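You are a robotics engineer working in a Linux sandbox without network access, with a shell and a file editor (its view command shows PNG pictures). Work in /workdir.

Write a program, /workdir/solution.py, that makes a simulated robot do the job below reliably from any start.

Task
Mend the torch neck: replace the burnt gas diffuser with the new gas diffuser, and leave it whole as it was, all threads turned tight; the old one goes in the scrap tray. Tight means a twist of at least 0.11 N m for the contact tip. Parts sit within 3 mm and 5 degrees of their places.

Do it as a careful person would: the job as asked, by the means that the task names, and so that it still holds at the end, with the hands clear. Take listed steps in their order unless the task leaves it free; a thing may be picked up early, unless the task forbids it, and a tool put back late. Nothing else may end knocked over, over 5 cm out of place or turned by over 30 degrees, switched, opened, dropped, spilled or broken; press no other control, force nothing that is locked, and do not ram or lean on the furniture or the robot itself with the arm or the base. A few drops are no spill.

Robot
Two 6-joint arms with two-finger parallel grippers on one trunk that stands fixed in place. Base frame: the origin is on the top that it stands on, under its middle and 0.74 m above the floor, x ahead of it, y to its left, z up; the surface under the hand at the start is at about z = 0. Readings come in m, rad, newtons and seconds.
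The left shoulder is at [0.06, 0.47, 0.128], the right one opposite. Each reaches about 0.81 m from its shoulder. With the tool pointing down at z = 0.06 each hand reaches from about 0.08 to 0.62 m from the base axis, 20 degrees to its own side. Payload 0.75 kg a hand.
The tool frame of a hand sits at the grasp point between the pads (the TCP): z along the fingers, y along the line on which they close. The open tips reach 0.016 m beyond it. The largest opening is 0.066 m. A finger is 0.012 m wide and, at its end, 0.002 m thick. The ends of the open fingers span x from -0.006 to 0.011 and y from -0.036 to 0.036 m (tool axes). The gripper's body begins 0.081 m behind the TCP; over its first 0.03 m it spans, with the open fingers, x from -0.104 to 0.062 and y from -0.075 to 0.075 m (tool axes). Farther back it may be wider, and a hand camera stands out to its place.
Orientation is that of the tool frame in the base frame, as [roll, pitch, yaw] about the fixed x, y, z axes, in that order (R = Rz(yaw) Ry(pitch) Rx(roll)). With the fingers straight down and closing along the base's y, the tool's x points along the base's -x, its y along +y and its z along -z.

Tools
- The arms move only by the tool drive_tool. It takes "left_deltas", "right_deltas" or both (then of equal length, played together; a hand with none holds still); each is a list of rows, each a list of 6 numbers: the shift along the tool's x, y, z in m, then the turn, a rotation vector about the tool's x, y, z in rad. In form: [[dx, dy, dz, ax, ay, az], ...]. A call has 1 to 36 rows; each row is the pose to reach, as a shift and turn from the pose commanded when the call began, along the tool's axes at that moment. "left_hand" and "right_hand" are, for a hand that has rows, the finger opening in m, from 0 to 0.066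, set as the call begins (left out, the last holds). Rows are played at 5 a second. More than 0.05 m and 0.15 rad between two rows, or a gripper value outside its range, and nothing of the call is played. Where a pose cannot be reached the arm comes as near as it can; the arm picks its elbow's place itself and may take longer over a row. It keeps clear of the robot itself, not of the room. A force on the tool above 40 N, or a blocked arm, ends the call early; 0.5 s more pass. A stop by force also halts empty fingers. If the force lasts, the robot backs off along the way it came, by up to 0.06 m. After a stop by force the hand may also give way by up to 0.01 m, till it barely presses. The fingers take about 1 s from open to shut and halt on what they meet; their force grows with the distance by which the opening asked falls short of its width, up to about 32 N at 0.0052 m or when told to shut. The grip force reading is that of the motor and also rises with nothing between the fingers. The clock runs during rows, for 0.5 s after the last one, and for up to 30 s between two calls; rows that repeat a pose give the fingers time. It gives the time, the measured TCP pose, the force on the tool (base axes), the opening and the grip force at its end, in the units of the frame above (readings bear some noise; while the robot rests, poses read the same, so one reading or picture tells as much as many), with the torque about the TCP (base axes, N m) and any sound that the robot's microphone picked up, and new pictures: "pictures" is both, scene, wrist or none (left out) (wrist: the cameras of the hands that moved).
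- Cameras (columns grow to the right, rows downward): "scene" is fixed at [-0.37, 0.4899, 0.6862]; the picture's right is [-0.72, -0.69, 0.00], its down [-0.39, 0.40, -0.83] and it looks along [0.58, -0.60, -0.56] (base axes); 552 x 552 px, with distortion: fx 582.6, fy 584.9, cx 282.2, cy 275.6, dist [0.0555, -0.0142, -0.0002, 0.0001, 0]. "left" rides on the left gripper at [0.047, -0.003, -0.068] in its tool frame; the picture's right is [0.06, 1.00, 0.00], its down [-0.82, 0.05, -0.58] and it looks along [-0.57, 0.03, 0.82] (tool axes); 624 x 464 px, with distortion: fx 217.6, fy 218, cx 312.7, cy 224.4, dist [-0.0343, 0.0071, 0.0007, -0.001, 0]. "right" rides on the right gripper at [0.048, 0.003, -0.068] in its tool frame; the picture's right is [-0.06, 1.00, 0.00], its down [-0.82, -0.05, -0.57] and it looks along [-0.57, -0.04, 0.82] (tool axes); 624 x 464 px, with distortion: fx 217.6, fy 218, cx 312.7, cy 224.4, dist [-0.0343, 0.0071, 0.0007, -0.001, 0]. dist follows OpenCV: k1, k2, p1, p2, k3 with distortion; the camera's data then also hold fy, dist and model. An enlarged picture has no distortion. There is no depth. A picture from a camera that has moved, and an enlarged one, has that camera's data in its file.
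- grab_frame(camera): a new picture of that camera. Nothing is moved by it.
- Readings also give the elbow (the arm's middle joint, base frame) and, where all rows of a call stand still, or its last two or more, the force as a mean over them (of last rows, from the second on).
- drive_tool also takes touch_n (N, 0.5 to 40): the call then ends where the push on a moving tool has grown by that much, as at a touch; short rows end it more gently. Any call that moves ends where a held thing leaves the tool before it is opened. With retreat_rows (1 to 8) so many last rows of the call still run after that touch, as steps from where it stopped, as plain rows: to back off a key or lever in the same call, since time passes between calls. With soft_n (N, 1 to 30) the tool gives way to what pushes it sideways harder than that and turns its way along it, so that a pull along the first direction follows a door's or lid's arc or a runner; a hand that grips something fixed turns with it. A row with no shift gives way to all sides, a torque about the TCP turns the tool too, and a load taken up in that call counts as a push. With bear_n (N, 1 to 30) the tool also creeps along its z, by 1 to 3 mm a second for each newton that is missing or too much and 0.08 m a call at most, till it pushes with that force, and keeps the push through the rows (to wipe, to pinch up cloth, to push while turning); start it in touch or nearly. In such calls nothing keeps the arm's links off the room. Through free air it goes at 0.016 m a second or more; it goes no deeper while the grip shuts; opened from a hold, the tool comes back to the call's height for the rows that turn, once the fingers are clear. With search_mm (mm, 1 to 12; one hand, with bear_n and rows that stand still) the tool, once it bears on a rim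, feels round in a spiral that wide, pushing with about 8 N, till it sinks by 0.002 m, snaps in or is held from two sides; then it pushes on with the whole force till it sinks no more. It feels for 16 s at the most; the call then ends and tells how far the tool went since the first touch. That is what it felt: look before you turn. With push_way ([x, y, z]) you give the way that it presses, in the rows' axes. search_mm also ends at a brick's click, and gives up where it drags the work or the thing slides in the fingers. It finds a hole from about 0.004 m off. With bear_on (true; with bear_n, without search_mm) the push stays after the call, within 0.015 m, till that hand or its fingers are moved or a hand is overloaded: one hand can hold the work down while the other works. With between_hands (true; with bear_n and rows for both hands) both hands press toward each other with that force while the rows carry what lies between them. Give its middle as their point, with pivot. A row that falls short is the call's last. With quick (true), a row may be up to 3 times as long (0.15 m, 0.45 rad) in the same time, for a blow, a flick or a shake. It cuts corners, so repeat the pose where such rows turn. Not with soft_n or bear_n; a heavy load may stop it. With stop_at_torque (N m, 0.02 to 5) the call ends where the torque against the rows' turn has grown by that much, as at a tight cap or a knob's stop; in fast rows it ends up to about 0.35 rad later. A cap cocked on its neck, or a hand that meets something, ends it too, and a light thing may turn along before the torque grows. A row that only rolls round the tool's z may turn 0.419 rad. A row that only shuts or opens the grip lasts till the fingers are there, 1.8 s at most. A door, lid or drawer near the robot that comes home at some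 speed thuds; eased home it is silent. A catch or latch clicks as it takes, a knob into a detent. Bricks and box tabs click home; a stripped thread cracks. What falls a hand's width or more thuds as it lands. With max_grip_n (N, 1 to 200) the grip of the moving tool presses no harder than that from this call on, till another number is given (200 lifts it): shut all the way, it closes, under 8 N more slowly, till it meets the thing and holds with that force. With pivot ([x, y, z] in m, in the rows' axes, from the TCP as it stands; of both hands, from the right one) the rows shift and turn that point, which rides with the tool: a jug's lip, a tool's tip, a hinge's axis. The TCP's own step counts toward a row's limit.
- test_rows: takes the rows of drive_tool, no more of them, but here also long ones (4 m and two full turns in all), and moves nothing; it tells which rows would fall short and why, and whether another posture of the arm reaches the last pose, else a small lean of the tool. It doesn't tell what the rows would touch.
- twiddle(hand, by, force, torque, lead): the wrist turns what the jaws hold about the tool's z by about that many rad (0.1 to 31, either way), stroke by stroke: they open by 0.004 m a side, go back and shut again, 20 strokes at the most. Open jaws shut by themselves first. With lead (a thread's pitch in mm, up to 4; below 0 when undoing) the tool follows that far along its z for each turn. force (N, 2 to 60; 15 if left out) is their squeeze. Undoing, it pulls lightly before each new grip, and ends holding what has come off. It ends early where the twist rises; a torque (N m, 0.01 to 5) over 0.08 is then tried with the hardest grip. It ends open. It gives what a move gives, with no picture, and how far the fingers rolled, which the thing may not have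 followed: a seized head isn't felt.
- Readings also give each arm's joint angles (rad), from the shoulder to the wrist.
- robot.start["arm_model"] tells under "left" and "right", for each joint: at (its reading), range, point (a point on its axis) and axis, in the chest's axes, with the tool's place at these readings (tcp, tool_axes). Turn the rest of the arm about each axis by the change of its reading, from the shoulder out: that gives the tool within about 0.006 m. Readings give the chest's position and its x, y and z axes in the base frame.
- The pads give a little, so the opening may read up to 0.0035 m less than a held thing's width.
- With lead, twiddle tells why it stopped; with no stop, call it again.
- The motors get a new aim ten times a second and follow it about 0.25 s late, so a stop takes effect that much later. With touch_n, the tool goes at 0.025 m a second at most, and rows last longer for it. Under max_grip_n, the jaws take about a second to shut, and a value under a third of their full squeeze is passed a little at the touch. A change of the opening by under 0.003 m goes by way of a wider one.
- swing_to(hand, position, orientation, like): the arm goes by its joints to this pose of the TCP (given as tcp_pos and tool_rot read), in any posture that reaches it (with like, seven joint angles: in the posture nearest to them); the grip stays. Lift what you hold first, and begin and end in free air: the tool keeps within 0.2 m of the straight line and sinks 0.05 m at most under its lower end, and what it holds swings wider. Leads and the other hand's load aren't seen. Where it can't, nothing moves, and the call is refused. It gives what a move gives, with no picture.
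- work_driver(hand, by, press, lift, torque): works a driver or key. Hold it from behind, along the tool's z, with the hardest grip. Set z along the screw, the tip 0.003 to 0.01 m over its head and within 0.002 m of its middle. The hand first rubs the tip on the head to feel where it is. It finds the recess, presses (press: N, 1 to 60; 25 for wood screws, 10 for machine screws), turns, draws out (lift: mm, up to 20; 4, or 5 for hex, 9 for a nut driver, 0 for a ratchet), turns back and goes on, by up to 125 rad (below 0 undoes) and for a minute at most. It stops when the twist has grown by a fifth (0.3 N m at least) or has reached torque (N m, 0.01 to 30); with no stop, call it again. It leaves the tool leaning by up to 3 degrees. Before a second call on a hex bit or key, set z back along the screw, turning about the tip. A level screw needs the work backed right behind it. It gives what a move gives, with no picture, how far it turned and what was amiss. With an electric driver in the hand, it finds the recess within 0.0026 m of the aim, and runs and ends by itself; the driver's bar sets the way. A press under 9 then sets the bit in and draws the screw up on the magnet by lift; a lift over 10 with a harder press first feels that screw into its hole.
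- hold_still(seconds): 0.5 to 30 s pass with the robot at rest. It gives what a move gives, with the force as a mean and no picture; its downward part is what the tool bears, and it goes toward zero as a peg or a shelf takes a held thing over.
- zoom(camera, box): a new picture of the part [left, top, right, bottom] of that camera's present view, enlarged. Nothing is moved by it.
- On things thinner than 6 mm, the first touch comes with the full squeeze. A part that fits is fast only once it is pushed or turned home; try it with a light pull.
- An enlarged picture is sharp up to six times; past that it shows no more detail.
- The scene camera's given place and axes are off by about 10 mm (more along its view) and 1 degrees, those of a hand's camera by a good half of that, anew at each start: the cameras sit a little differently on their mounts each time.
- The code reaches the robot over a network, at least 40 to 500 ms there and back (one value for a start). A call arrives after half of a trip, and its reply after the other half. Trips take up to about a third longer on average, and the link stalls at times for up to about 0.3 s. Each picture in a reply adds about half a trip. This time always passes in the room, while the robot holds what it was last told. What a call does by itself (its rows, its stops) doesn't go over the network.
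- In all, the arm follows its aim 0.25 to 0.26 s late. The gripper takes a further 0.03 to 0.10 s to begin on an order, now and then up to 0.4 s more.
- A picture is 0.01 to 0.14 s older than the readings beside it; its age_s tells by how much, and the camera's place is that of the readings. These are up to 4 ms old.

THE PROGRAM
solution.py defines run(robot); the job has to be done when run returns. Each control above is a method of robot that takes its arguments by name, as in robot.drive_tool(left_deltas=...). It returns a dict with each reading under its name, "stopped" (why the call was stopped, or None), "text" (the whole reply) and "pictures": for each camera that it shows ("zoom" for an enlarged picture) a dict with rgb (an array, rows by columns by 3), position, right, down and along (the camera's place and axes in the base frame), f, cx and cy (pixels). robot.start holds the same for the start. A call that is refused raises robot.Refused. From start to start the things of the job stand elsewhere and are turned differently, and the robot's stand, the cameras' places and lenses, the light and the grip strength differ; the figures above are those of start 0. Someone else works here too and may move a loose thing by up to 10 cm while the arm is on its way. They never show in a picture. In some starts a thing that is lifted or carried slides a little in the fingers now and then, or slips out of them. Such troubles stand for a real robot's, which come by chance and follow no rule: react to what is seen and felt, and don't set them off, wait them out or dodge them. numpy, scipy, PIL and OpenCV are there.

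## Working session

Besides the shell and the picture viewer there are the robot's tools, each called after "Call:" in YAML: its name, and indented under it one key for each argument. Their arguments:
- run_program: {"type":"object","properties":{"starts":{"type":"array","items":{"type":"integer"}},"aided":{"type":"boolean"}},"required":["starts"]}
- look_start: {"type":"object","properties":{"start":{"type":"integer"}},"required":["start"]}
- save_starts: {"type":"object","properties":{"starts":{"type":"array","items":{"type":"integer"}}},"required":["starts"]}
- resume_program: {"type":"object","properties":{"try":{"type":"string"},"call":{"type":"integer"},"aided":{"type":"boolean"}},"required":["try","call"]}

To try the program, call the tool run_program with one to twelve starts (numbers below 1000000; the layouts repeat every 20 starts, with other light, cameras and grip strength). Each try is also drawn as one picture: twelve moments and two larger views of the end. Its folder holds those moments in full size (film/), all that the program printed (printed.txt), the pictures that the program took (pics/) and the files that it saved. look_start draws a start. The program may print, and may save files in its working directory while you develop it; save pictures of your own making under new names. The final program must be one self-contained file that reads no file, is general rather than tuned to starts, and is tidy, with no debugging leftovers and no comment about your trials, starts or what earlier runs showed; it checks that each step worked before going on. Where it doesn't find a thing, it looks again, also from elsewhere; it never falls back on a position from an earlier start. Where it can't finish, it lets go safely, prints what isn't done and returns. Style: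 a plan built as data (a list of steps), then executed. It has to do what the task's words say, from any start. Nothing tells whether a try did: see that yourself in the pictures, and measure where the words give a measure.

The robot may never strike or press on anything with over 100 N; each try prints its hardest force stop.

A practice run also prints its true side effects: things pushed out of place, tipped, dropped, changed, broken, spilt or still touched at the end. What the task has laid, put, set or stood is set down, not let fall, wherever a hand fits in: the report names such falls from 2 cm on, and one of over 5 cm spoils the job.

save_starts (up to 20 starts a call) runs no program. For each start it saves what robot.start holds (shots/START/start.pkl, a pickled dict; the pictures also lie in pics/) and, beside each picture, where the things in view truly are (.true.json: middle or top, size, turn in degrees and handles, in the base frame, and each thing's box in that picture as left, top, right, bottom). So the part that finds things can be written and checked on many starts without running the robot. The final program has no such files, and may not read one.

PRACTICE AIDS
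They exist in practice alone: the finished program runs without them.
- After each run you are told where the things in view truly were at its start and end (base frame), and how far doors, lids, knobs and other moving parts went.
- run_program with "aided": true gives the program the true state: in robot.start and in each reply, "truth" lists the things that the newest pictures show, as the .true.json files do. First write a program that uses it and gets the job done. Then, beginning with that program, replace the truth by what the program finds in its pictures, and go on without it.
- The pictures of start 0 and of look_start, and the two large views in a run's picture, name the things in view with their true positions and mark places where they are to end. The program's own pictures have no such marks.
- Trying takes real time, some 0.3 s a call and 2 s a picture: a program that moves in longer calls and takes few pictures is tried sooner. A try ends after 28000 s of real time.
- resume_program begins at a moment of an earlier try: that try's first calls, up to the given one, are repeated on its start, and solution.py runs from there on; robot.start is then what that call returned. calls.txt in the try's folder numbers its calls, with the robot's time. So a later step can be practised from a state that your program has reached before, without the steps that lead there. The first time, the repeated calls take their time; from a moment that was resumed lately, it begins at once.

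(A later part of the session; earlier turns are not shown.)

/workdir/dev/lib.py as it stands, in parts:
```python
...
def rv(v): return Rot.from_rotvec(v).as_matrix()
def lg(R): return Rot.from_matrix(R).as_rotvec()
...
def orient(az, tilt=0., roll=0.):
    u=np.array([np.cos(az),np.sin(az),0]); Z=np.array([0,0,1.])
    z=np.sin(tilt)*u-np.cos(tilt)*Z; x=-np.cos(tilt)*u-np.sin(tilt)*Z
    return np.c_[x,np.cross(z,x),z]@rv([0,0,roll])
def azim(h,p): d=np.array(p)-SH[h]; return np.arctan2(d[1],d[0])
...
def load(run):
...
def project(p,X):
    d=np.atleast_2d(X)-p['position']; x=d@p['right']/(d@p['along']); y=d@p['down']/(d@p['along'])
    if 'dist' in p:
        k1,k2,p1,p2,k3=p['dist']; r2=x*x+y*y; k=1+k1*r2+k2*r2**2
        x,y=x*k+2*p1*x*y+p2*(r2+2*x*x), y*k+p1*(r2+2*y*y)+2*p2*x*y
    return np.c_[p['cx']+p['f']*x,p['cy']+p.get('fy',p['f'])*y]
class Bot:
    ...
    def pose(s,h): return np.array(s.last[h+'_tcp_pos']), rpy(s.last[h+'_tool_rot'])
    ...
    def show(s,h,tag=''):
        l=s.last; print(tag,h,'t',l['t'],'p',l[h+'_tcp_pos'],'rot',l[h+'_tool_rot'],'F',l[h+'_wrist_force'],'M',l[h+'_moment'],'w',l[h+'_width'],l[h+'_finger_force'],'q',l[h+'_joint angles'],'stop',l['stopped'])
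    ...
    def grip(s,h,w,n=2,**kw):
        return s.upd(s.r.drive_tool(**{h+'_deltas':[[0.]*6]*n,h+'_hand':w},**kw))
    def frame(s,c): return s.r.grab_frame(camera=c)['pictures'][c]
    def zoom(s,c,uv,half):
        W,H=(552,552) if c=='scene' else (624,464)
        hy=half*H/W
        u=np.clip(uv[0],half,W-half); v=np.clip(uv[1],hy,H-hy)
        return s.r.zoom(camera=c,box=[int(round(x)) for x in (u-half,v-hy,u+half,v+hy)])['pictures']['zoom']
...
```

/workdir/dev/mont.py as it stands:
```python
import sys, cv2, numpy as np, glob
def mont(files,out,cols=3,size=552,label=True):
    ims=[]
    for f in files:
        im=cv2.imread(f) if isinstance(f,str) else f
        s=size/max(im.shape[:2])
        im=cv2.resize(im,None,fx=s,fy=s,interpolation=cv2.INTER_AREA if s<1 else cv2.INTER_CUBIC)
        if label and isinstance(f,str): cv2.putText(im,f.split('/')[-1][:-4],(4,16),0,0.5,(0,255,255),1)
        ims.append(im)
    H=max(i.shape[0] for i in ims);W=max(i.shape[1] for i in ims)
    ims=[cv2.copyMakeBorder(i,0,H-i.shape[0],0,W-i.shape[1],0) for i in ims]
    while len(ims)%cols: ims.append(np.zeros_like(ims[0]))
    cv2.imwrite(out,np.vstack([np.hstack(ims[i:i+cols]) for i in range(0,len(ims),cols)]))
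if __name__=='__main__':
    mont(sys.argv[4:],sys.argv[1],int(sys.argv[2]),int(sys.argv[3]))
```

```bash
cd /workdir; head -60 runs/004_start1/printed.txt; ls runs/004_start1/pics | head -60; python3 dev/mont.py dev/a.png 3 624 $(ls runs/004_start1/pics/*.png | tail -15)
```

```text
 right t 0.0 p [0.3004, -0.47, 0.3258] rot [-3.14, -0.009, 3.14] F [-0.4, -0.2, 0.0] M [0.02, 0.0, -0.01] w 0.066 0.0 q [0.002, -0.335, 0.0, 1.585, -0.002, 1.902, 0.002] stop None
   go err mm [-0.4612 -2.6227 -3.8   ] deg [-0.8161 -0.4277 -0.3696] None
   go err mm [-0.5612  1.8773 -0.3   ] deg [-0.0233 -0.3395  0.1994] None
   go err mm [-0.0612  1.3773 -0.2   ] deg [-0.0224  0.2345  0.0849] None
 right t 5.8 p [0.1917, -0.1685, 0.2798] rot [3.138, -0.002, -1.983] F [-2.9, -5.0, -6.1] M [0.2, -0.22, -0.06] w 0.066 0.1 q [1.157, -0.087, 0.0, 1.499, 0.003, 1.731, -0.003] stop None
   go err mm [-1.2806 -3.7614  0.9   ] deg [-0.3897  0.3955  0.0842] None
   go err mm [1.1194 0.9386 0.5   ] deg [0.1876 0.1426 0.0853] None
   go err mm [1.1194 2.3386 0.8   ] deg [ 0.2761 -0.0836  0.1998] None
 right t 9.6 p [0.217, -0.1126, 0.2508] rot [3.141, 0.005, -1.981] F [-0.9, -1.8, 1.3] M [-0.09, 0.15, 0.04] w 0.066 0.2 q [1.157, 0.105, 0.0, 1.365, 0.0, 1.667, -0.003] stop None
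   go err mm [-0.4 -0.2 -0.9] deg [-0.1287 -0.2934  0.0278] None
   go err mm [0.  0.9 0. ] deg [-0.2339 -0.2472 -0.0865] None
   go err mm [-0.1  1.3  0. ] deg [ 0.0368  0.0835 -0.2014] None
 right t 13.2 p [0.2399, -0.0587, 0.25] rot [3.14, 0.0, -1.988] F [-1.5, -3.2, 0.4] M [-0.32, 0.06, -0.02] w 0.066 0.0 q [1.157, 0.333, 0.0, 1.042, 0.002, 1.766, 0.003] stop None
   go err mm [ 0.9  1.2 -3.5] deg [0.1009 0.3065 0.3712] None
   go err mm [ 0.7 -0.3 -3.5] deg [-0.4534  0.4506 -0.0851] None
   go err mm [ 1.  -1.4 -3.1] deg [-0.748   0.1167 -0.4864] None
 right t 17.9 p [0.241, -0.0614, 0.2469] rot [-3.129, -0.004, -2.993] F [-2.3, -7.2, -9.4] M [0.18, -0.02, 0.02] w 0.066 0.0 q [1.155, 0.333, 0.0, 1.052, -0.003, 1.768, 1.005] stop None
   go err mm [-0.6  1.4  0.1] deg [ 0.0505 -0.076   0.0278] None
   go err mm [-0.6  1.4  0.4] deg [ 0.1142 -0.1713  0.1997] None
   go err mm [-0.1  1.2  0.3] deg [ 0.114  -0.1714  0.0851] None
 right t 24.4 p [0.2399, -0.0588, 0.2503] rot [-3.138, 0.0, -0.983] F [8.0, 20.0, 10.4] M [-0.3, 0.08, -0.01] w 0.066 0.1 q [1.159, 0.332, 0.0, 1.045, -0.002, 1.763, -1.002] stop None
   go err mm [ 0.8194 -2.0614  3.2   ] deg [0.4116 0.3652 0.1423] None
   go err mm [-0.6806 -1.3614  2.4   ] deg [ 0.2455 -0.2944 -0.5473] None
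   go err mm [-0.6806 -0.6614  2.7   ] deg [ 0.473  -0.4928  0.2465] None
 right t 29.4 p [0.2152, -0.1156, 0.2527] rot [-3.136, 0.611, -1.977] F [-0.5, 3.3, 5.2] M [-0.33, 0.03, -0.02] w 0.066 0.1 q [1.159, -0.284, 0.0, 1.909, -0.003, 0.908, -0.003] stop None
   go err mm [-0.3806 -1.2614  6.    ] deg [ 0.75   -0.1444  0.1451] None
   go err mm [ 0.4194 -0.3614 -1.5   ] deg [-0.2927  0.0456  0.1484] None
   go err mm [ 0.5194 -0.4614 -1.9   ] deg [-0.1929  0.2717 -0.3147] None
 right t 33.1 p [0.2164, -0.1154, 0.1781] rot [3.138, 0.595, -1.992] F [1.2, -0.4, 4.4] M [-0.23, 0.22, 0.01] w 0.066 0.0 q [1.155, -0.23, 0.0, 2.107, 0.0, 0.672, 0.003] stop None
t: 33.1
left_tcp_pos: [0.3005, 0.4705, 0.3258]
left_tool_rot: [-3.141, -0.007, 3.14]
left_wrist_force: [0.2, -0.3, 0.1]
left_moment: [0.05, 0.05, 0.07]
left_width: 0.066
left_finger_force: 0.1
left_joint angles: [-0.002, -0.337, 0.0, 1.587, 0.0, 1.899, -0.003]
left_elbow: [0.0172, 0.4699, 0.431]
right_tcp_pos: [0.2164, -0.1154, 0.1781]
right_tool_rot: [3.138, 0.595, -1.992]
right_wrist_force: [1.2, -0.4, 4.4]
right_moment: [-0.23, 0.22, 0.01]
right_width: 0.066
right_finger_force: 0.0
right_joint angles: [1.155, -0.23, 0.0, 2.107, 0.0, 0.672, 0.003]
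right_elbow: [0.056, -0.4799, 0.434]
right joints allow a turn about the tool's z of: [2.967, -2.967]
chest position: [-0.0001, 0.0, 0.128]
chest axes: [[1.0, 0.0, 0.0], [0.0, 1.0, 0.0], [0.0, 0.0, 1.0]]
[1, 0, 0] 1 [-0.2  0.  -0.1] [0. 0. 0.] [-1.9, -3.1, 3.8]
[1, 0, 0] 1 [ 0.5 -0.2 -0.1] [0. 0. 0.] [-3.2, -5.2, -0.2]
[1, 0, 0] 1 [ 0.6 -0.1 -0.2] [0. 0. 0.] [-3.1, -5.0, -0.5]
[1, 0, 0] 1 [ 0.7 -0.2  0.2] [0. 0. 0.] [-4.2, -5.6, -2.1]
[1, 0, 0] 1 [ 0.5 -0.2  0.1] [0. 0. 0.] [-3.5, -4.9, 0.5]
[1, 0, 0] 1 [ 1.1 -0.3 -0.2] [ 0.      0.     -0.0573] [-3.0, -3.9, 2.1]
[1, 0, 0] -1 [ 0.2 -0.1 -0.2] [-0.1045  0.047  -0.    ] [-4.0, -3.8, 1.6]
[1, 0, 0] -1 [-0.2  0.4  0. ] [ 0.1045 -0.047   0.    ] [0.2, -3.3, 3.1]
[1, 0, 0] -1 [-0.3  0.1  0. ] [0. 0. 0.] [-1.5, -6.8, 0.0]
[1, 0, 0] -1 [-1.2  0.7  0. ] [0. 0. 0.] [-0.2, -3.6, 0.7]
[1, 0, 0] -1 [-1.   0.3  0.1] [-0.      0.      0.1146] [0.0, -1.8, 2.7]
000_left.json
000_left.png
000_right.json
000_right.png
000_scene.json
000_scene.png
005_right.json
005_right.png
006_zoom.json
006_zoom.png
010_right.json
010_right.png
011_zoom.json
011_zoom.png
016_right.json
016_right.png
017_zoom.json
017_zoom.png
022_right.json
022_right.png
023_zoom.json
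023_zoom.png
028_right.json
028_right.png
029_zoom.json
029_zoom.png
034_right.json
034_right.png
035_zoom.json
035_zoom.png
040_right.json
040_right.png
041_zoom.json
041_zoom.png
042_scene.json
042_scene.png
```

View /workdir/dev/a.png

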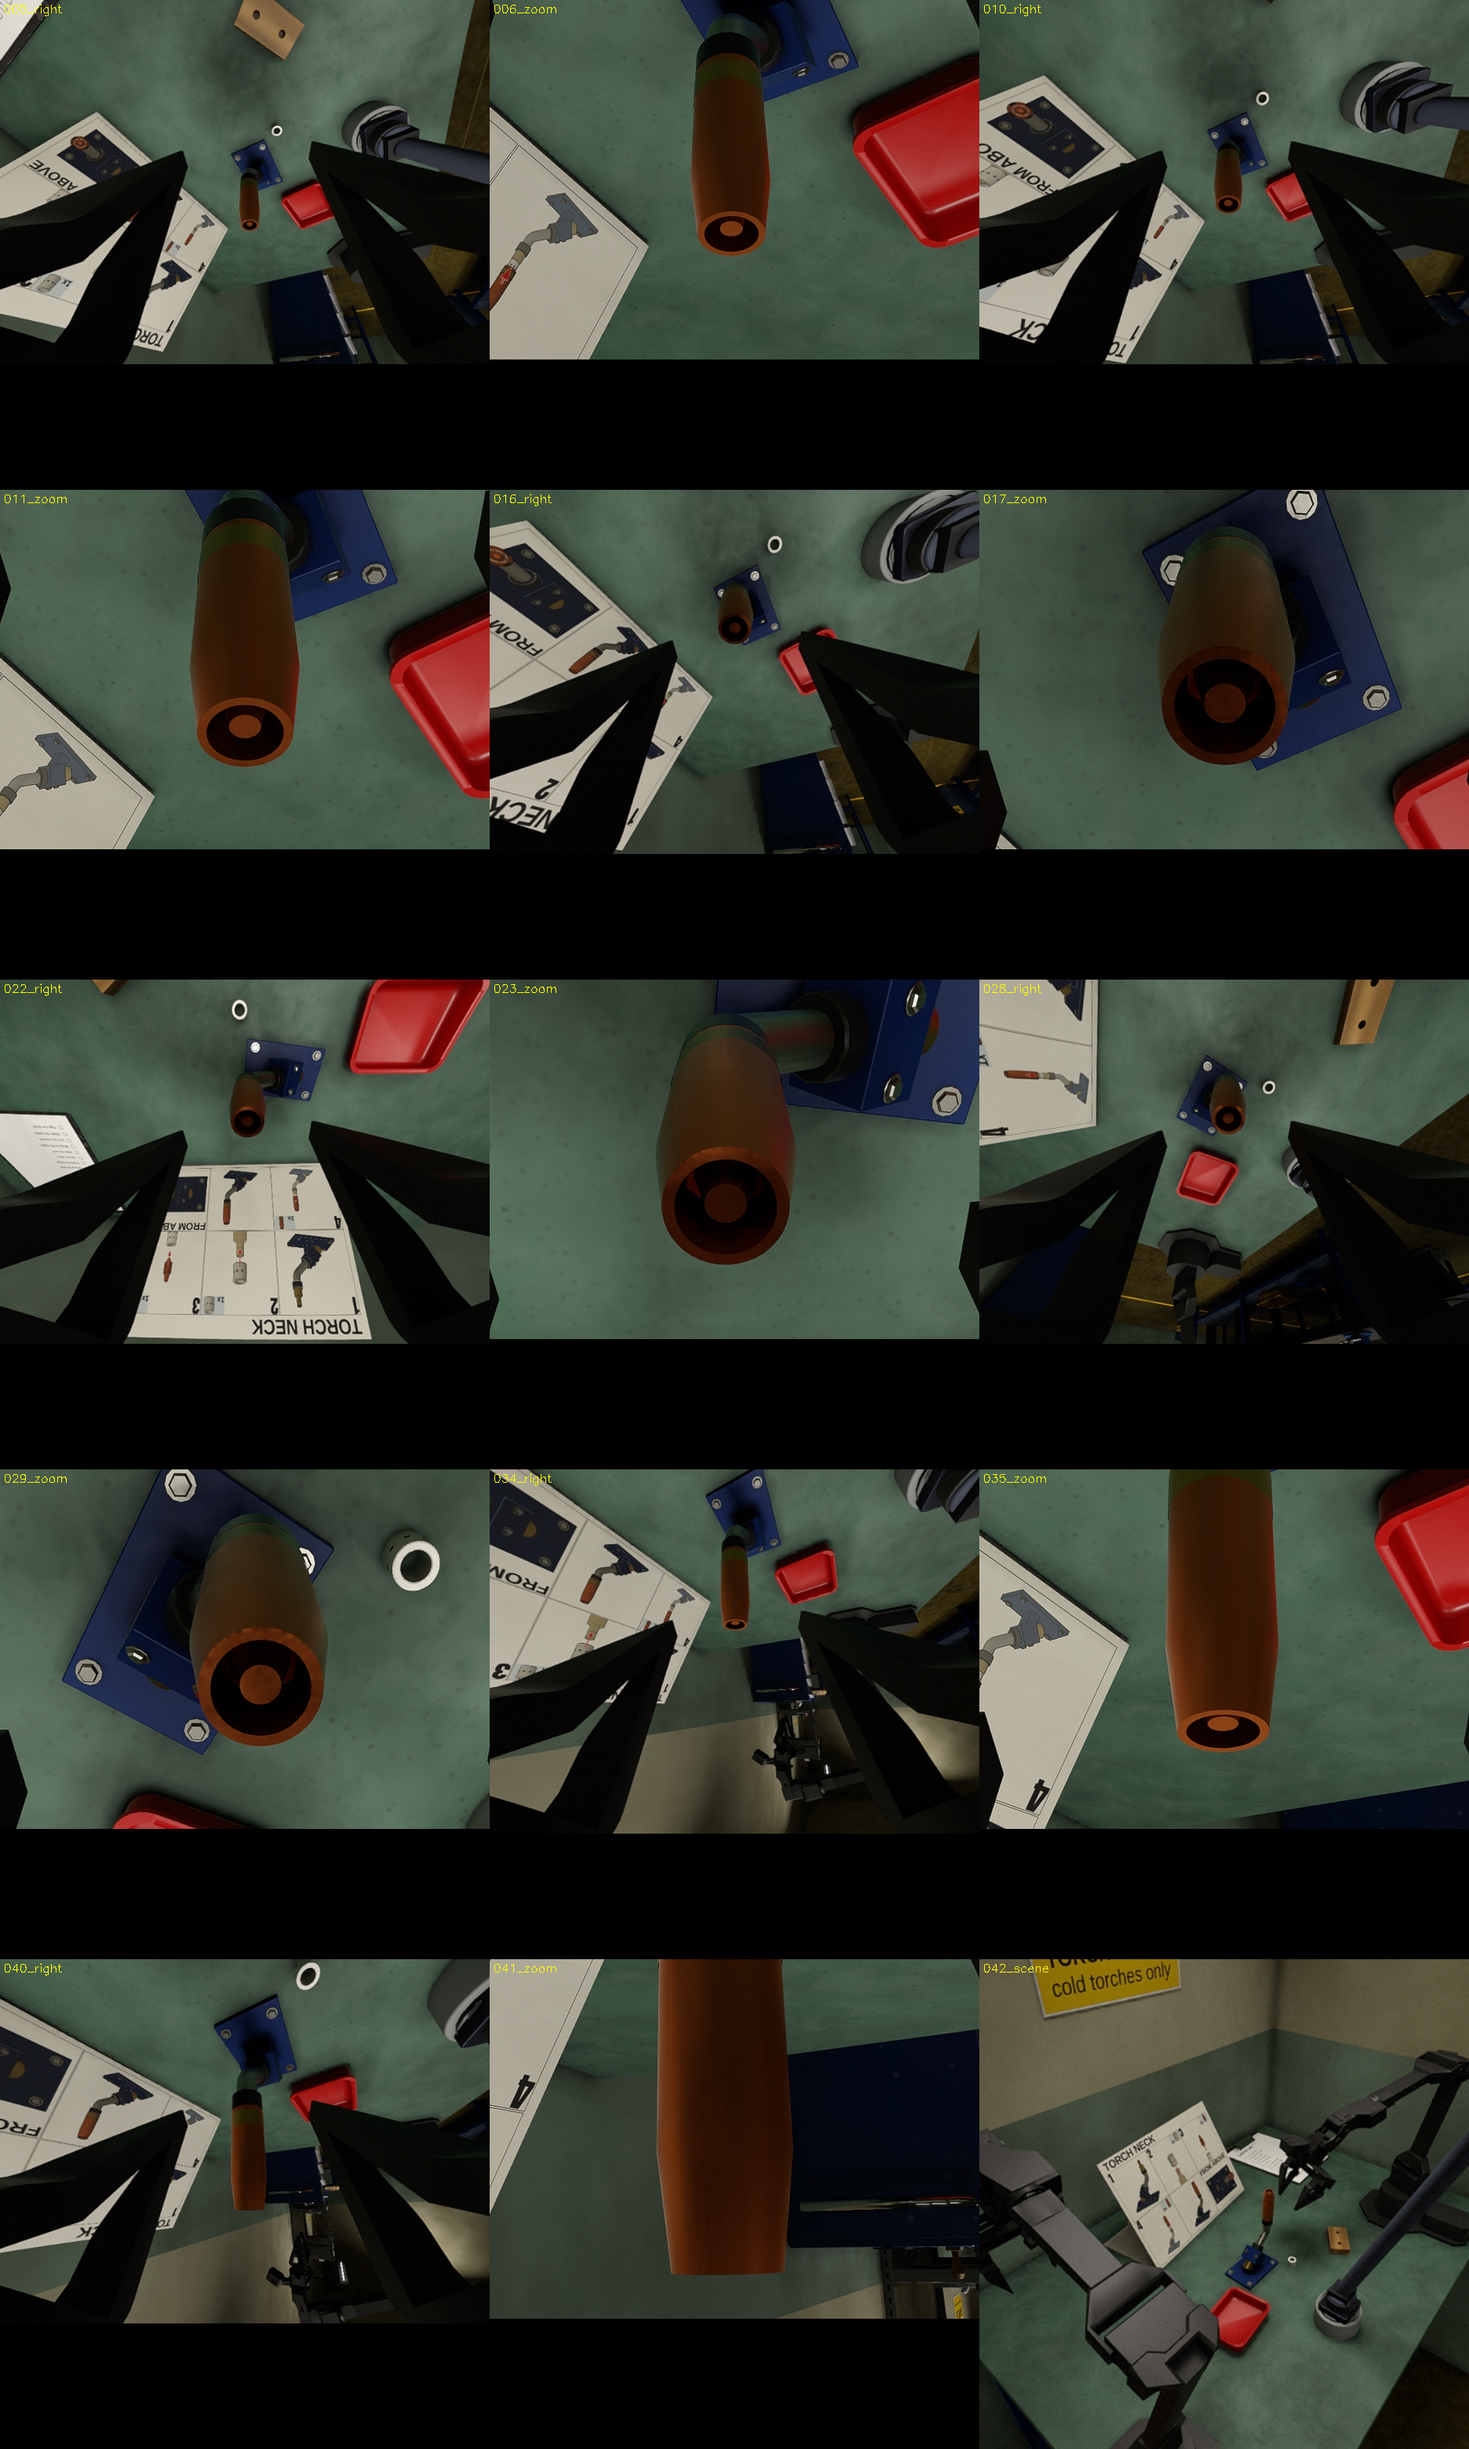

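```bash
cd /workdir; cat > dev/g1.py <<'E'
import sys; sys.path.insert(0,'dev')
from lib import *
import json
def cam(f):
    d=json.load(open(f)); return {k:(np.array(v) if isinstance(v,list) else v) for k,v in d.items()}
def ray(p,uv): 
    d=p['along']+p['right']*(uv[0]-p['cx'])/p['f']+p['down']*(uv[1]-p['cy'])/p['f']; return d/np.linalg.norm(d)
def onz(p,uv,z): d=ray(p,uv); return p['position']+d*(z-p['position'][2])/d[2]
def onx(p,uv,x): d=ray(p,uv); return p['position']+d*(x-p['position'][0])/d[0]
a=cam('runs/003_start0/pics/007_zoom.json'); b=cam('runs/003_start0/pics/008_zoom.json'); c=cam('runs/003_start0/pics/009_zoom.json')
print('top',onz(a,(286,104),0.21), 'diff',onz(c,(271,221),0.024))
o=onz(c,(271,221),0.024)-[0.087,0.031,0.024]+[0.19,-0.06,0]
print(onz(b,(226,503),0)-o)
for z in (0.006,0.008):
  for uv in [(47,357),(226,485),(510,287),(96,346),(230,446),(459,286)]: print(z,uv,onz(b,uv,z)-o)
for x in (-0.02,-0.022):
  for uv in [(299,282),(328,186),(393,222),(256,256),(366,290)]: print('blk',uv,onx(b,uv,o[0]+x)-o)
for uv in [(235,126),(181,214)]: print('blk',uv,onx(b,uv,o[0]+0.02)-o)
o=onz(a,(286,104),0.21)-[0,0,0.21]
for uv in [(289,300),(289,360),(289,400),(285,460),(240,530)]: print('ax',uv,onx(a,uv,o[0])-o)
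E
python3 dev/g1.py; python3 -c "
import cv2,numpy as np
a=cv2.imread('runs/003_start0/pics/008_zoom.png');b=cv2.imread('runs/004_start1/pics/023_zoom.png')
f=lambda a:(255*(a/255.)**0.55).astype('uint8')
a=cv2.resize(f(a),None,fx=1.5,fy=1.5,interpolation=cv2.INTER_CUBIC); b=cv2.resize(f(b),None,fx=828/b.shape[0],fy=828/b.shape[0],interpolation=cv2.INTER_CUBIC)[:,300:]
cv2.imwrite('dev/a.png',np.hstack([a,b]));print(cv2.imread('runs/004_start1/pics/023_zoom.png').shape)"; cat runs/004_start1/pics/023_zoom.json
```

```text
top [ 0.2144 -0.0705  0.21  ] diff [0.1018 0.0299 0.024 ]
[-0.0365  0.114  -0.    ]
0.006 (47, 357) [0.0457 0.1143 0.006 ]
0.006 (226, 485) [-0.0357  0.1128  0.006 ]
0.006 (510, 287) [-0.0349 -0.0089  0.006 ]
0.006 (96, 346) [0.0386 0.1005 0.006 ]
0.006 (230, 446) [-0.0243  0.1011  0.006 ]
0.006 (459, 286) [-0.0229  0.0021  0.006 ]
0.008 (47, 357) [0.0438 0.1156 0.008 ]
0.008 (226, 485) [-0.0373  0.1141  0.008 ]
0.008 (510, 287) [-0.0365 -0.0072  0.008 ]
0.008 (96, 346) [0.0368 0.1018 0.008 ]
0.008 (230, 446) [-0.026   0.1024  0.008 ]
0.008 (459, 286) [-0.0245  0.0037  0.008 ]
blk (299, 282) [-0.02    0.0668  0.0466]
blk (328, 186) [-0.02    0.0537  0.0759]
blk (393, 222) [-0.02    0.0275  0.0462]
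blk (256, 256) [-0.02    0.0831  0.0668]
blk (366, 290) [-0.02    0.0397  0.0263]
blk (299, 282) [-0.022   0.0686  0.0489]
blk (328, 186) [-0.022   0.0554  0.0781]
blk (393, 222) [-0.022   0.0294  0.0485]
blk (256, 256) [-0.022   0.0847  0.069 ]
blk (366, 290) [-0.022   0.0415  0.0287]
blk (235, 126) [0.02   0.0547 0.0771]
blk (181, 214) [0.02   0.078  0.0565]
ax (289, 300) [0.     0.0005 0.1471]
ax (289, 360) [0.     0.001  0.1271]
ax (289, 400) [0.     0.0013 0.1135]
ax (285, 460) [0.     0.0034 0.0936]
ax (240, 530) [0.     0.0218 0.0785]
(458, 624, 3)
{"position": [0.1942, -0.0654, 0.3166], "right": [-0.0897, 0.9958, -0.0143], "down": [0.8148, 0.0816, 0.5739], "along": [0.5727, 0.0398, -0.8188], "f": 826.2, "cx": 290.7, "cy": 452.4, "age_s": 0.032}
```

View /workdir/dev/a.png

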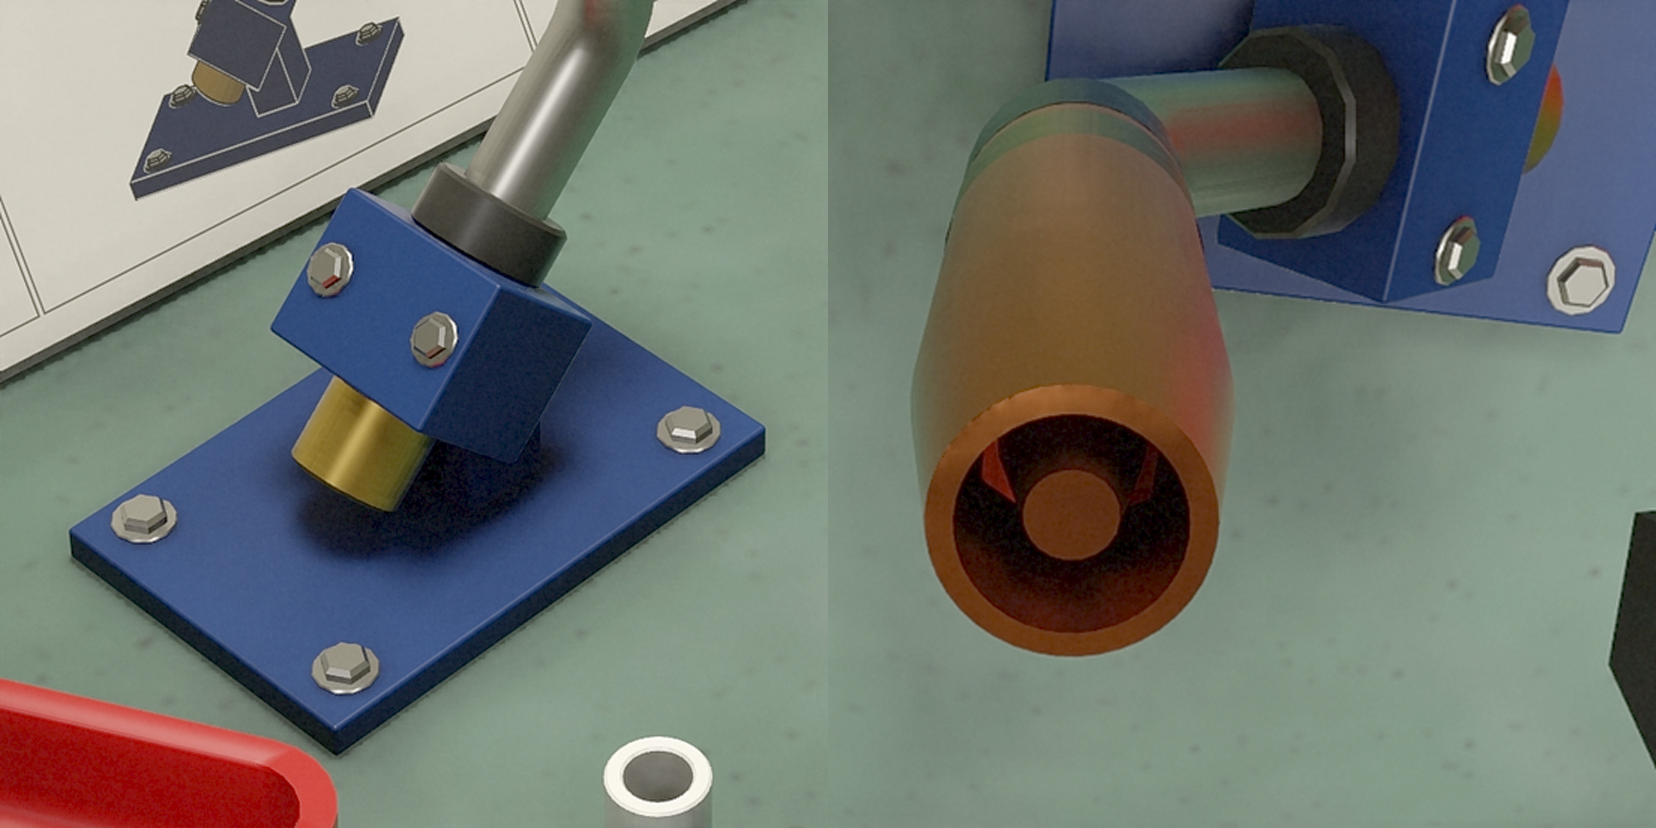

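```bash
cd /workdir; cat > dev/vis0.py <<'E'
from lib import *
from scipy.ndimage import map_coordinates, gaussian_filter1d
Z=np.array([0,0,1.])
BLUE=(-.3,-.7,1.); RED=(1.,-.7,-.3); BRIGHT=(.4,.4,.2); DARK=(-.4,-.4,-.2); ANY=(0,0,0); BOLT=(.8,.4,-.4)
def pack(P,T,N,w):
    n=len(P); return np.c_[P,np.broadcast_to(T,(n,3)),np.broadcast_to(N,(n,3)),np.broadcast_to(w,(n,3))]
def ring(r,z,w,n=48,c=(0,0)):
    a=np.arange(n)*2*np.pi/n; N=np.c_[np.cos(a),np.sin(a),0*a]
    return pack(N*r+[c[0],c[1],z],np.cross(Z,N),N,w)
def line(a,b,N,w,n):
    a,b=np.array(a,float),np.array(b,float); t=(np.arange(n)[:,None]+.5)/n
    return pack(a+(b-a)*t,(b-a)/np.linalg.norm(b-a),N,w)
def sides(r0,z0,r1,z1,eye,w,n=12):
    k=(r1-r0)/(z1-z0); d=np.hypot(eye[0],eye[1]); c=(r0+k*(eye[2]-z0))/max(d,1e-6)
    out=[]
    for s in (1,-1):
        a=np.arctan2(eye[1],eye[0])+s*np.arccos(np.clip(c,-1,1)); N=np.array([np.cos(a),np.sin(a),0])
        out.append(line(N*r0+Z*z0,N*r1+Z*z1,N,w,n))
    return np.vstack(out)
def lathe(zs,rs,bore=0.):
    def f(X):
        r=np.hypot(X[...,0],X[...,1]); return (r<np.interp(X[...,2],zs,rs,-1,-1)-2e-4)&(r>bore+2e-4 if bore else True)
    return f
def box(c,R,half):
    return lambda X:(np.abs((X-c)@R)<np.array(half)-2e-4).all(-1)
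def capsule(a,b,r):
    a,b=np.array(a),np.array(b)
    def f(X):
        t=np.clip((X-a)@(b-a)/((b-a)@(b-a)),0,1); return np.linalg.norm(X-a-t[...,None]*(b-a),axis=-1)<r
    return f
STEPS=np.cumsum(np.minimum(0.0006*1.15**np.arange(110),0.004))
def visible(P,eye,solids):
    d=eye-P; L=np.linalg.norm(d,axis=1,keepdims=True); X=P[:,None]+(d/L)[:,None]*np.minimum(STEPS,L)[...,None]
    ok=np.ones(len(P),bool)
    for s in solids: ok&=~s(X).any(1)
    return ok
G=dict(px=0.04,py=0.06,pz=0.008,pc=0.05,bx=0.03,by=0.048,br=0.0055,bz=0.009,sr=0.0135,st=0.011,si=0.009,sz=0.188,tr=0.0037,tz=0.208)
def stand(eye,G=G):
    E=[]
    for ax,s in ((0,1),(0,-1),(1,1),(1,-1)):
        h=np.array([G['px'],G['py'],0]); N=np.eye(3)[ax]*s; c=np.array([0,G['pc'],0])+N*h; t=np.eye(3)[1-ax]*h
        z=0 if (eye-c)@N>0 else G['pz']-0.0003
        E.append(line(c-t*.95+Z*z,c+t*.95+Z*z,N,BLUE,20))
    for sx in (1,-1):
        for sy in (1,-1): E.append(ring(G['br'],G['bz'],BOLT,16,(sx*G['bx'],G['pc']+sy*G['by'])))
    R=rv([np.pi/4,0,0])
    S=[box([0,0.050,0.047],R,[0.025,0.022,0.018]),capsule([0,0,0.1],[0,0.068,0.028],0.013),capsule([0,0,0.1],[0,0,0.12],0.012),lathe([0.115,0.132],[0.0135,0.0135])]
    return np.vstack(E),S
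def shroud(eye,G=G):
    E=[ring(G['st'],0.21,RED),ring(G['si'],0.21,DARK),ring(G['tr'],G['tz'],BRIGHT,24),sides(G['sr'],0.15,G['sr'],G['sz'],eye,RED),sides(G['sr'],G['sz'],G['st'],0.21,eye,RED)]
    return np.vstack(E),[lathe([0.132,G['sz'],0.21],[G['sr'],G['sr'],G['st']],G['si'])]
def both(eye,G=G):
    a,b=stand(eye,G),shroud(eye,G); return np.vstack([a[0],b[0]]),a[1]+b[1]
def pix(p,Xc):
    x,y=Xc[:,0]/Xc[:,2],Xc[:,1]/Xc[:,2]
    if 'dist' in p:
        k1,k2,p1,p2,k3=p['dist']; r2=x*x+y*y; k=1+k1*r2+k2*r2**2
        x,y=x*k+2*p1*x*y+p2*(r2+2*x*x), y*k+p1*(r2+2*y*y)+2*p2*x*y
    return np.c_[p['cx']+p['f']*x,p['cy']+p.get('fy',p['f'])*y]
def camR(p):
    U,_,V=np.linalg.svd(np.c_[p['right'],p['down'],p['along']]); return U@V
def match(p,E,R,c,reach,blur=1.0):
    """R,c: camera axes and place in the model's frame"""
    f=lambda X:pix(p,(X-c)@R)
    uv=f(E[:,:3]); t=f(E[:,:3]+1e-4*E[:,3:6])-uv; n=np.c_[t[:,1],-t[:,0]]; n/=np.linalg.norm(n,axis=1,keepdims=True)+1e-12
    n*=np.sign(((f(E[:,:3]+1e-4*E[:,6:9])-uv)*n).sum(1))[:,None]
    s=np.arange(-reach-3,reach+3.01,0.5); t=np.c_[n[:,1],-n[:,0]]
    Q=uv[:,None,None]+n[:,None,None]*s[None,:,None,None]+t[:,None,None]*np.array([-1.5,0,1.5])[None,None,:,None]
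    H,W=p['rgb'].shape[:2]; ok=((Q>=0)&(Q<=[W-1,H-1])).all((1,2,3))
    I=cv2.remap(p['rgb'].astype('f4'),Q.reshape(len(E),-1,2).astype('f4'),None,cv2.INTER_LINEAR).reshape(len(E),len(s),3,3).mean(2)
    g=-gaussian_filter1d(I,2*blur,axis=1,order=1)*2; m=gaussian_filter1d(I,3*blur,axis=1)+10
    w=E[:,9:12]; sc=np.where(np.abs(w).sum(1)[:,None]>0,np.einsum('nsk,nk->ns',g/m,w),np.linalg.norm(g/m,axis=2)*0.6)
    sc=(sc*np.exp(-0.5*(s/reach)**2))[:,6:-6]; i=sc.argmax(1); k=np.arange(len(E)); ok&=(sc[k,i]>0.02)&(i>0)&(i<sc.shape[1]-1); i=i+6
    j=i[:,None]+np.arange(-4,5); e=np.maximum(np.einsum('nsk,nk->ns',g[k[:,None],j],g[k,i]),0)**2
    d=(e*s[j]).sum(1)/(e.sum(1)+1e-9)
    return uv+n*d[:,None],n,ok
def fit(pics,model,R,c,reaches=(20,10,5,3),prior=(0.05,0.02),ret=False):
    R0,c0=R,c
    for reach in reaches:
        E,S=model(c); vis=visible(E[:,:3],c,S); idx=np.flatnonzero(vis); E=E[vis]
        M=[match(p,E,R,c,max(2,reach*min(1,p['f']/800)),1 if reach<8 else 1.5) for p in pics]
        def res(x):
            R1=rv(x[:3])@R; c1=c+x[3:]
            return np.concatenate([((pix(p,(E[ok,:3]-c1)@R1)-m[ok])*n[ok]).sum(1) for p,(m,n,ok) in zip(pics,M)]),np.r_[lg(R1@R0.T)/prior[0],(c1-c0)/prior[1]]
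        x=np.zeros(6)
        for it in range(8):
            r,q=res(x); D=[res(x+1e-5*e) for e in np.eye(6)]
            J=np.array([(d[0]-r)/1e-5 for d in D]).T; Jq=np.array([(d[1]-q)/1e-5 for d in D]).T
            sg=max(0.4,reach*0.5*0.7**it); w=1/(1+(r/sg)**2)**2/max(sg,1)**2
            x-=np.linalg.solve(J.T@(J*w[:,None])+Jq.T@Jq,J.T@(w*r)+Jq.T@q)
        R=rv(x[:3])@R; c=c+x[3:]
    return (R,c,r,idx,M) if ret else (R,c,r)
def coarse(p,model,R,c,deg=7):
    E,S=model(c); E=E[visible(E[:,:3],c,S)]
    f=lambda X:pix(p,(X-c)@R)
    uv=f(E[:,:3]); t=f(E[:,:3]+1e-4*E[:,3:6])-uv; n=np.c_[t[:,1],-t[:,0]]; n/=np.linalg.norm(n,axis=1,keepdims=True)+1e-12
    n*=np.sign(((f(E[:,:3]+1e-4*E[:,6:9])-uv)*n).sum(1))[:,None]
    L=cv2.GaussianBlur(np.log(p['rgb'].astype('f4')+10),(0,0),2); gy,gx=np.gradient(L,axis=(0,1))
    k=int(p['f']*np.radians(deg)); pad=lambda a:np.pad(a,((2*k,2*k),(2*k,2*k),(0,0))); gx,gy=pad(gx),pad(gy); A=np.zeros((2*k+1,2*k+1))
    H,W=L.shape[:2]
    for (u,v),(a,b),w in zip(np.round(uv).astype(int),n,E[:,9:12]):
        if -k<=u<W+k and -k<=v<H+k:
            s=np.s_[v+k:v+3*k+1,u+k:u+3*k+1]; A+=np.clip(-(gx[s]*a+gy[s]*b)@w,-0.05,0.08)
    v,u=np.unravel_index(A.argmax(),A.shape); m=uv.mean(0)
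    ray=lambda q:np.r_[(q-[p['cx'],p['cy']])/p['f'],1]/np.linalg.norm(np.r_[(q-[p['cx'],p['cy']])/p['f'],1])
    return R@rv(np.cross(ray(m+[u-k,v-k]),ray(m)))
def draw(p,model,R,c,k=1):
    im=cv2.resize((255*(p['rgb'][:,:,::-1]/255.)**0.6).astype('uint8'),None,fx=k,fy=k,interpolation=cv2.INTER_CUBIC); E,S=model(c); E=E[visible(E[:,:3],c,S)]
    for u,v in (pix(p,(E[:,:3]-c)@R)+.5)*k-.5: cv2.circle(im,(int(u*16),int(v*16)),14,(0,255,255),-1,cv2.LINE_AA,4)
    return im
E
cat > dev/g2.py <<'E'
import sys; sys.path.insert(0,'dev')
from vis0 import *
from mont import mont
L=load('runs/004_start1'); T=np.array([0.24,-0.06,0]); ims=[]; fits=[]
for i,(n,name,kw,r) in enumerate(L):
    if name=='zoom':
        z=r['pictures']['zoom']; p=L[i-1][3]['pictures']['right']
        R0,c0=camR(p),p['position']-T
        R=coarse(p,both,R0,c0); R,c,_=fit([p],both,R,c0,(16,12,8)); R,c,res=fit([p,z],both,R,c,(12,8,5,3))
        print(n,'dR',np.degrees(lg(R@R0.T)),'dc',(c-c0)*1e3,len(res),np.median(abs(res)))
        ims.append(draw(z,both,R,c)); fits.append(([p,z],R,c))
mont(ims[:6],'dev/a.png',3,560)
pickle.dump(fits,open('dev/fits1.pkl','wb'))
E
python3 dev/g2.py
```

```text
5 dR [-0.4008 -0.9992  0.9306] dc [-1.9913 -2.1956 -1.4296] 457 0.45410955344957094
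10 dR [-1.0181 -0.9305  0.9259] dc [-0.854   0.68   -1.2095] 467 0.42330123056806707
15 dR [-1.3326 -0.6978  0.8898] dc [ 0.2432  3.6538 -1.8089] 525 0.4601530751956402
20 dR [-1.1673 -1.2781  0.6184] dc [-2.7811  3.1773 -3.0034] 454 0.47816120562653286
25 dR [-2.1403 -0.0658  0.9166] dc [ 2.1011  7.0253 -1.6455] 522 0.553320824091874
30 dR [-0.8566 -1.3832  0.996 ] dc [-0.2805  1.1923 -1.9097] 420 0.5160926030892128
35 dR [-1.4544 -0.7716  0.9965] dc [ 2.3594  4.5865 -1.2231] 190 0.43792676989954615
```

View /workdir/dev/a.png

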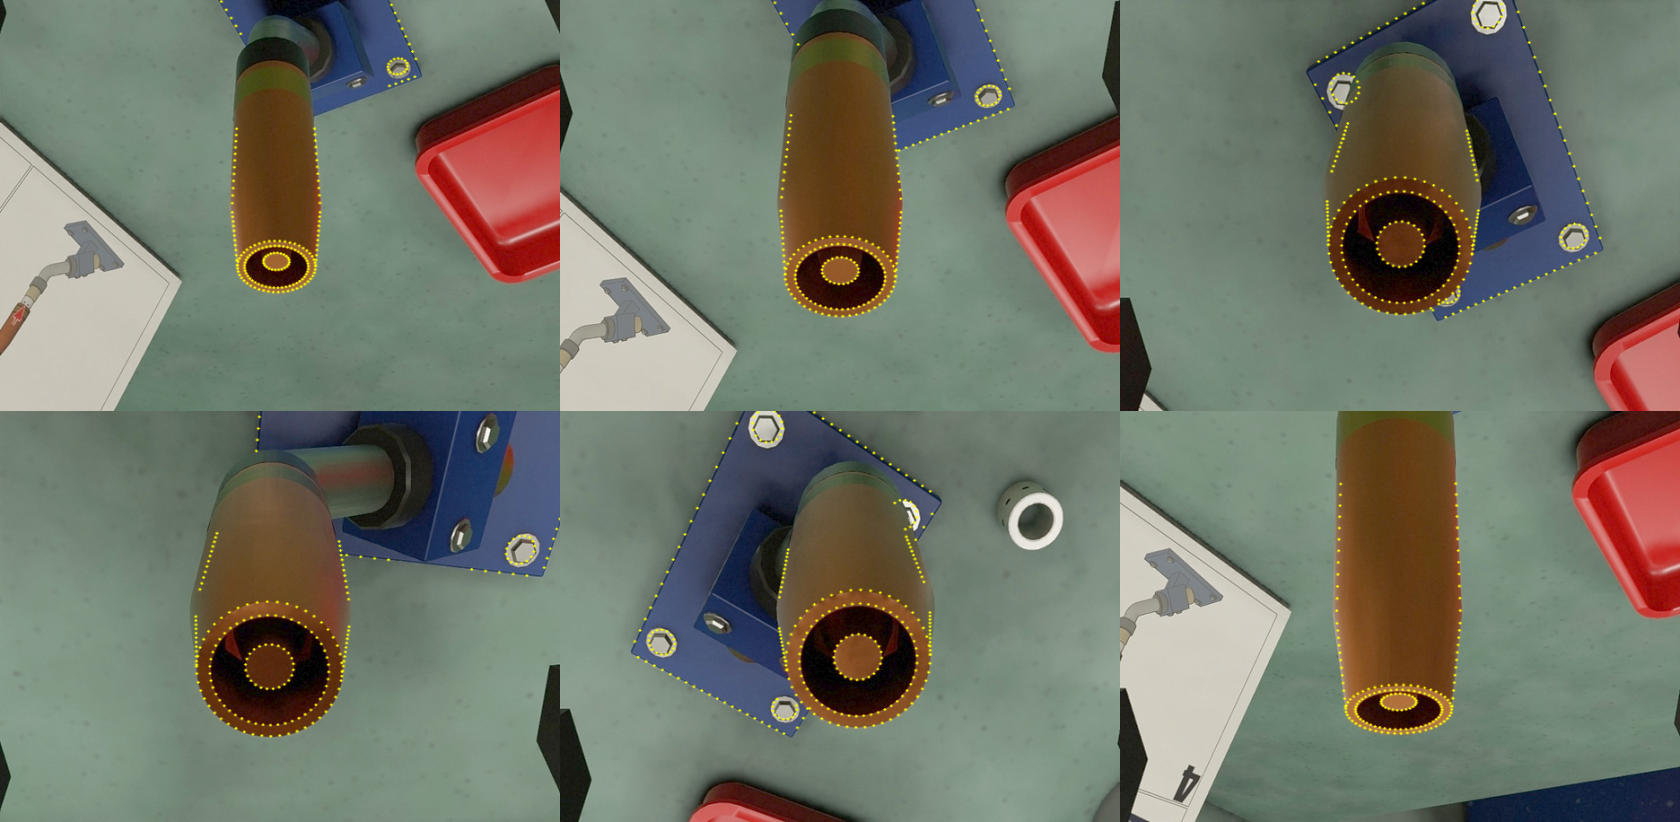

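```bash
cd /workdir; sed -i "s/\[G\['sr'\],G\['sr'\],G\['st'\]\],G\['si'\])\]/[G['sr'],G['sr'],G['st']],G['si']),lathe([0.132,G['sz'],0.2],[G['sr'],G['sr'],0.012])]/" dev/vis0.py; cat > solution.py <<'E'
import sys; sys.path.insert(0,'/workdir/dev')
from vis0 import *
def run(robot):
    b=Bot(robot); h='right'
    T=np.array([0.24,-0.06,0.0]); az=azim(h,T); u=np.array([np.cos(az),np.sin(az),0])
    b.go(h,T-u*0.1+Z*0.25,orient(az,0,1.0),it=1)
    for w in (0.066,0.045,0.025,0.008,0.0):
        b.grip(h,w); b.show(h); b.frame(h); b.zoom(h,(312,205),100 if w>0.03 else 52)
    b.grip(h,0.066)
    al=azim('left',T); ul=np.array([np.cos(al),np.sin(al),0])
    b.go('left',T-ul*0.12+Z*0.26,orient(al,0.8),it=1)
    b.go('left',T-ul*0.12+Z*0.20,orient(al,0.8),it=2)
    p=b.frame('left'); b.zoom('left',project(p,T+Z*0.17)[0],80)
    b.go(h,T-u*0.05+Z*0.24,orient(az,0.6),it=2)
    b.go(h,T-u*0.02+Z*0.20,orient(az,0.6),it=2)
    p=b.frame(h); z=b.zoom(h,project(p,T+Z*0.16)[0],100)
    R0,c0=camR(p),p['position']-T
    R=coarse(p,both,R0,c0); R,c,_=fit([p],both,R,c0,(16,12,8)); R,c,res=fit([p,z],both,R,c,(12,8,5,3))
    pt,Rt=b.pose(h); D=R@R0.T; ptrue=c+D@(pt-p['position'])+T
    print('err',ptrue-pt,np.degrees(lg(D)))
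    b.go(h,T+Z*0.175-(ptrue-pt),D.T@orient(az,0.6),it=2)
    b.frame(h); b.zoom(h,(312,224),100); p=b.frame('left'); b.zoom('left',project(p,T+Z*0.17)[0],60)
    b.grip(h,0.0); b.show(h)
    b.frame(h); b.zoom(h,(312,224),100);  b.zoom('left',project(p,T+Z*0.17)[0],60)
    for i in range(10):
        b.rel(h,Z*0.004); b.show(h)
    b.frame(h); b.zoom('left',project(p,T+Z*0.17)[0],60)
    for i in range(3):
        b.rel(h,Z*0.018,step=0.005); b.show(h)
    b.frame(h); b.zoom(h,(312,150),100); b.zoom('left',project(p,T+Z*0.19)[0],60); b.zoom('left',project(p,T+Z*0.17)[0],45)
E
```

```text
(no output)
```

Call:
run_program:
  starts: [1]
  aided: true

```text
start 1: the program ran to its end; ended at 50 s after 57 calls; force stops 0; side effects: tn shroud is still touched; picture: runs/005_start1/film.png
truly, at the start (base frame, m): gas diffuser middle [0.17, -0.079, 0.012], turned -43.0 degrees; gas shroud middle [0.24, -0.06, 0.171], turned -90.0 degrees; scrap tray top [0.164, 0.15, 0.004], turned -83.0 degrees; clipboard middle [0.52, -0.5, 0.009], turned -86.0 degrees; tip block middle [0.124, -0.232, 0.01], turned -55.0 degrees
truly, at the end (base frame, m): gas diffuser middle [0.17, -0.079, 0.012], turned -43.0 degrees; contact tip middle [0.24, -0.06, 0.187], turned -90.0 degrees; gas shroud middle [0.239, -0.06, 0.249], turned -92.0 degrees; burnt gas diffuser middle [0.24, -0.06, 0.162], turned -90.0 degrees; scrap tray top [0.164, 0.15, 0.004], turned -83.0 degrees; scrap tray middle [0.164, 0.15, 0.015], turned -83.0 degrees; tip block middle [0.124, -0.232, 0.01], turned -55.0 degrees; leaflet middle [0.535, -0.04, 0.133], turned -82.0 degrees
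, -0.11, -0.01] w 0.0261 27.5 q [1.14, -0.068, 0.0, 1.965, 0.052, 0.616, -0.037] stop None
 right t 36.3 p [0.2386, -0.0673, 0.1735] rot [3.107, 0.626, -2.009] F [-3.8, -4.1, -7.3] M [0.36, -0.29, 0.0] w 0.0261 26.6 q [1.14, -0.068, 0.0, 1.965, 0.054, 0.618, -0.04] stop None
 right t 37.2 p [0.2385, -0.0675, 0.1737] rot [3.107, 0.618, -2.009] F [0.0, 0.9, -13.8] M [0.44, -0.06, 0.0] w 0.0261 27.2 q [1.138, -0.065, 0.0, 1.958, 0.054, 0.632, -0.04] stop None
 right t 38.0 p [0.2382, -0.0684, 0.1745] rot [3.107, 0.604, -2.007] F [-2.3, -2.9, -7.3] M [0.2, -0.17, 0.0] w 0.0267 0.6 q [1.138, -0.063, 0.0, 1.946, 0.054, 0.656, -0.04] stop None
 right t 38.9 p [0.2381, -0.0685, 0.1768] rot [3.105, 0.599, -2.009] F [-1.1, -3.1, -9.3] M [0.28, -0.08, 0.0] w 0.0259 27.0 q [1.138, -0.063, 0.0, 1.937, 0.054, 0.67, -0.038] stop None
 right t 39.8 p [0.2382, -0.0685, 0.1787] rot [3.105, 0.595, -2.011] F [0.4, -1.3, -9.5] M [0.32, -0.04, -0.01] w 0.0259 27.2 q [1.138, -0.065, 0.0, 1.929, 0.052, 0.682, -0.037] stop None
 right t 40.7 p [0.2384, -0.0686, 0.1817] rot [3.105, 0.59, -2.009] F [0.1, 0.0, -10.6] M [0.31, -0.07, 0.01] w 0.0259 27.1 q [1.138, -0.065, 0.0, 1.918, 0.051, 0.7, -0.035] stop None
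 right t 41.6 p [0.2384, -0.0683, 0.1847] rot [3.105, 0.586, -2.009] F [0.7, 0.9, -10.7] M [0.29, -0.1, 0.0] w 0.0259 27.2 q [1.138, -0.065, 0.0, 1.908, 0.051, 0.714, -0.035] stop None
 right t 42.5 p [0.2385, -0.068, 0.1884] rot [3.105, 0.586, -2.009] F [0.2, -0.6, -10.6] M [0.26, -0.05, 0.0] w 0.0259 26.6 q [1.138, -0.068, 0.0, 1.897, 0.051, 0.726, -0.033] stop None
 right t 43.4 p [0.2379, -0.0693, 0.1929] rot [3.105, 0.586, -2.01] F [0.8, 1.2, -11.0] M [0.28, -0.06, -0.02] w 0.0259 26.9 q [1.138, -0.075, 0.0, 1.89, 0.047, 0.74, -0.03] stop None
 right t 44.3 p [0.2378, -0.069, 0.1947] rot [3.105, 0.586, -2.01] F [1.9, 0.1, -10.4] M [0.3, -0.1, -0.02] w 0.0259 27.5 q [1.138, -0.077, 0.0, 1.887, 0.047, 0.747, -0.03] stop None
 right t 46.3 p [0.2371, -0.0682, 0.2141] rot [3.105, 0.588, -2.011] F [1.0, -1.2, -10.2] M [0.28, -0.05, 0.01] w 0.0259 27.0 q [1.141, -0.089, 0.0, 1.833, 0.042, 0.81, -0.021] stop None
 right t 47.8 p [0.2377, -0.0674, 0.2313] rot [3.105, 0.586, -2.011] F [0.3, 0.5, -10.1] M [0.2, -0.13, -0.03] w 0.0259 27.3 q [1.14, -0.093, 0.0, 1.78, 0.042, 0.869, -0.019] stop None
 right t 49.3 p [0.2374, -0.0685, 0.2503] rot [3.105, 0.586, -2.009] F [-0.2, 1.4, -10.0] M [0.28, -0.04, 0.01] w 0.0259 27.0 q [1.14, -0.101, 0.0, 1.724, 0.042, 0.932, -0.019] stop None
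```

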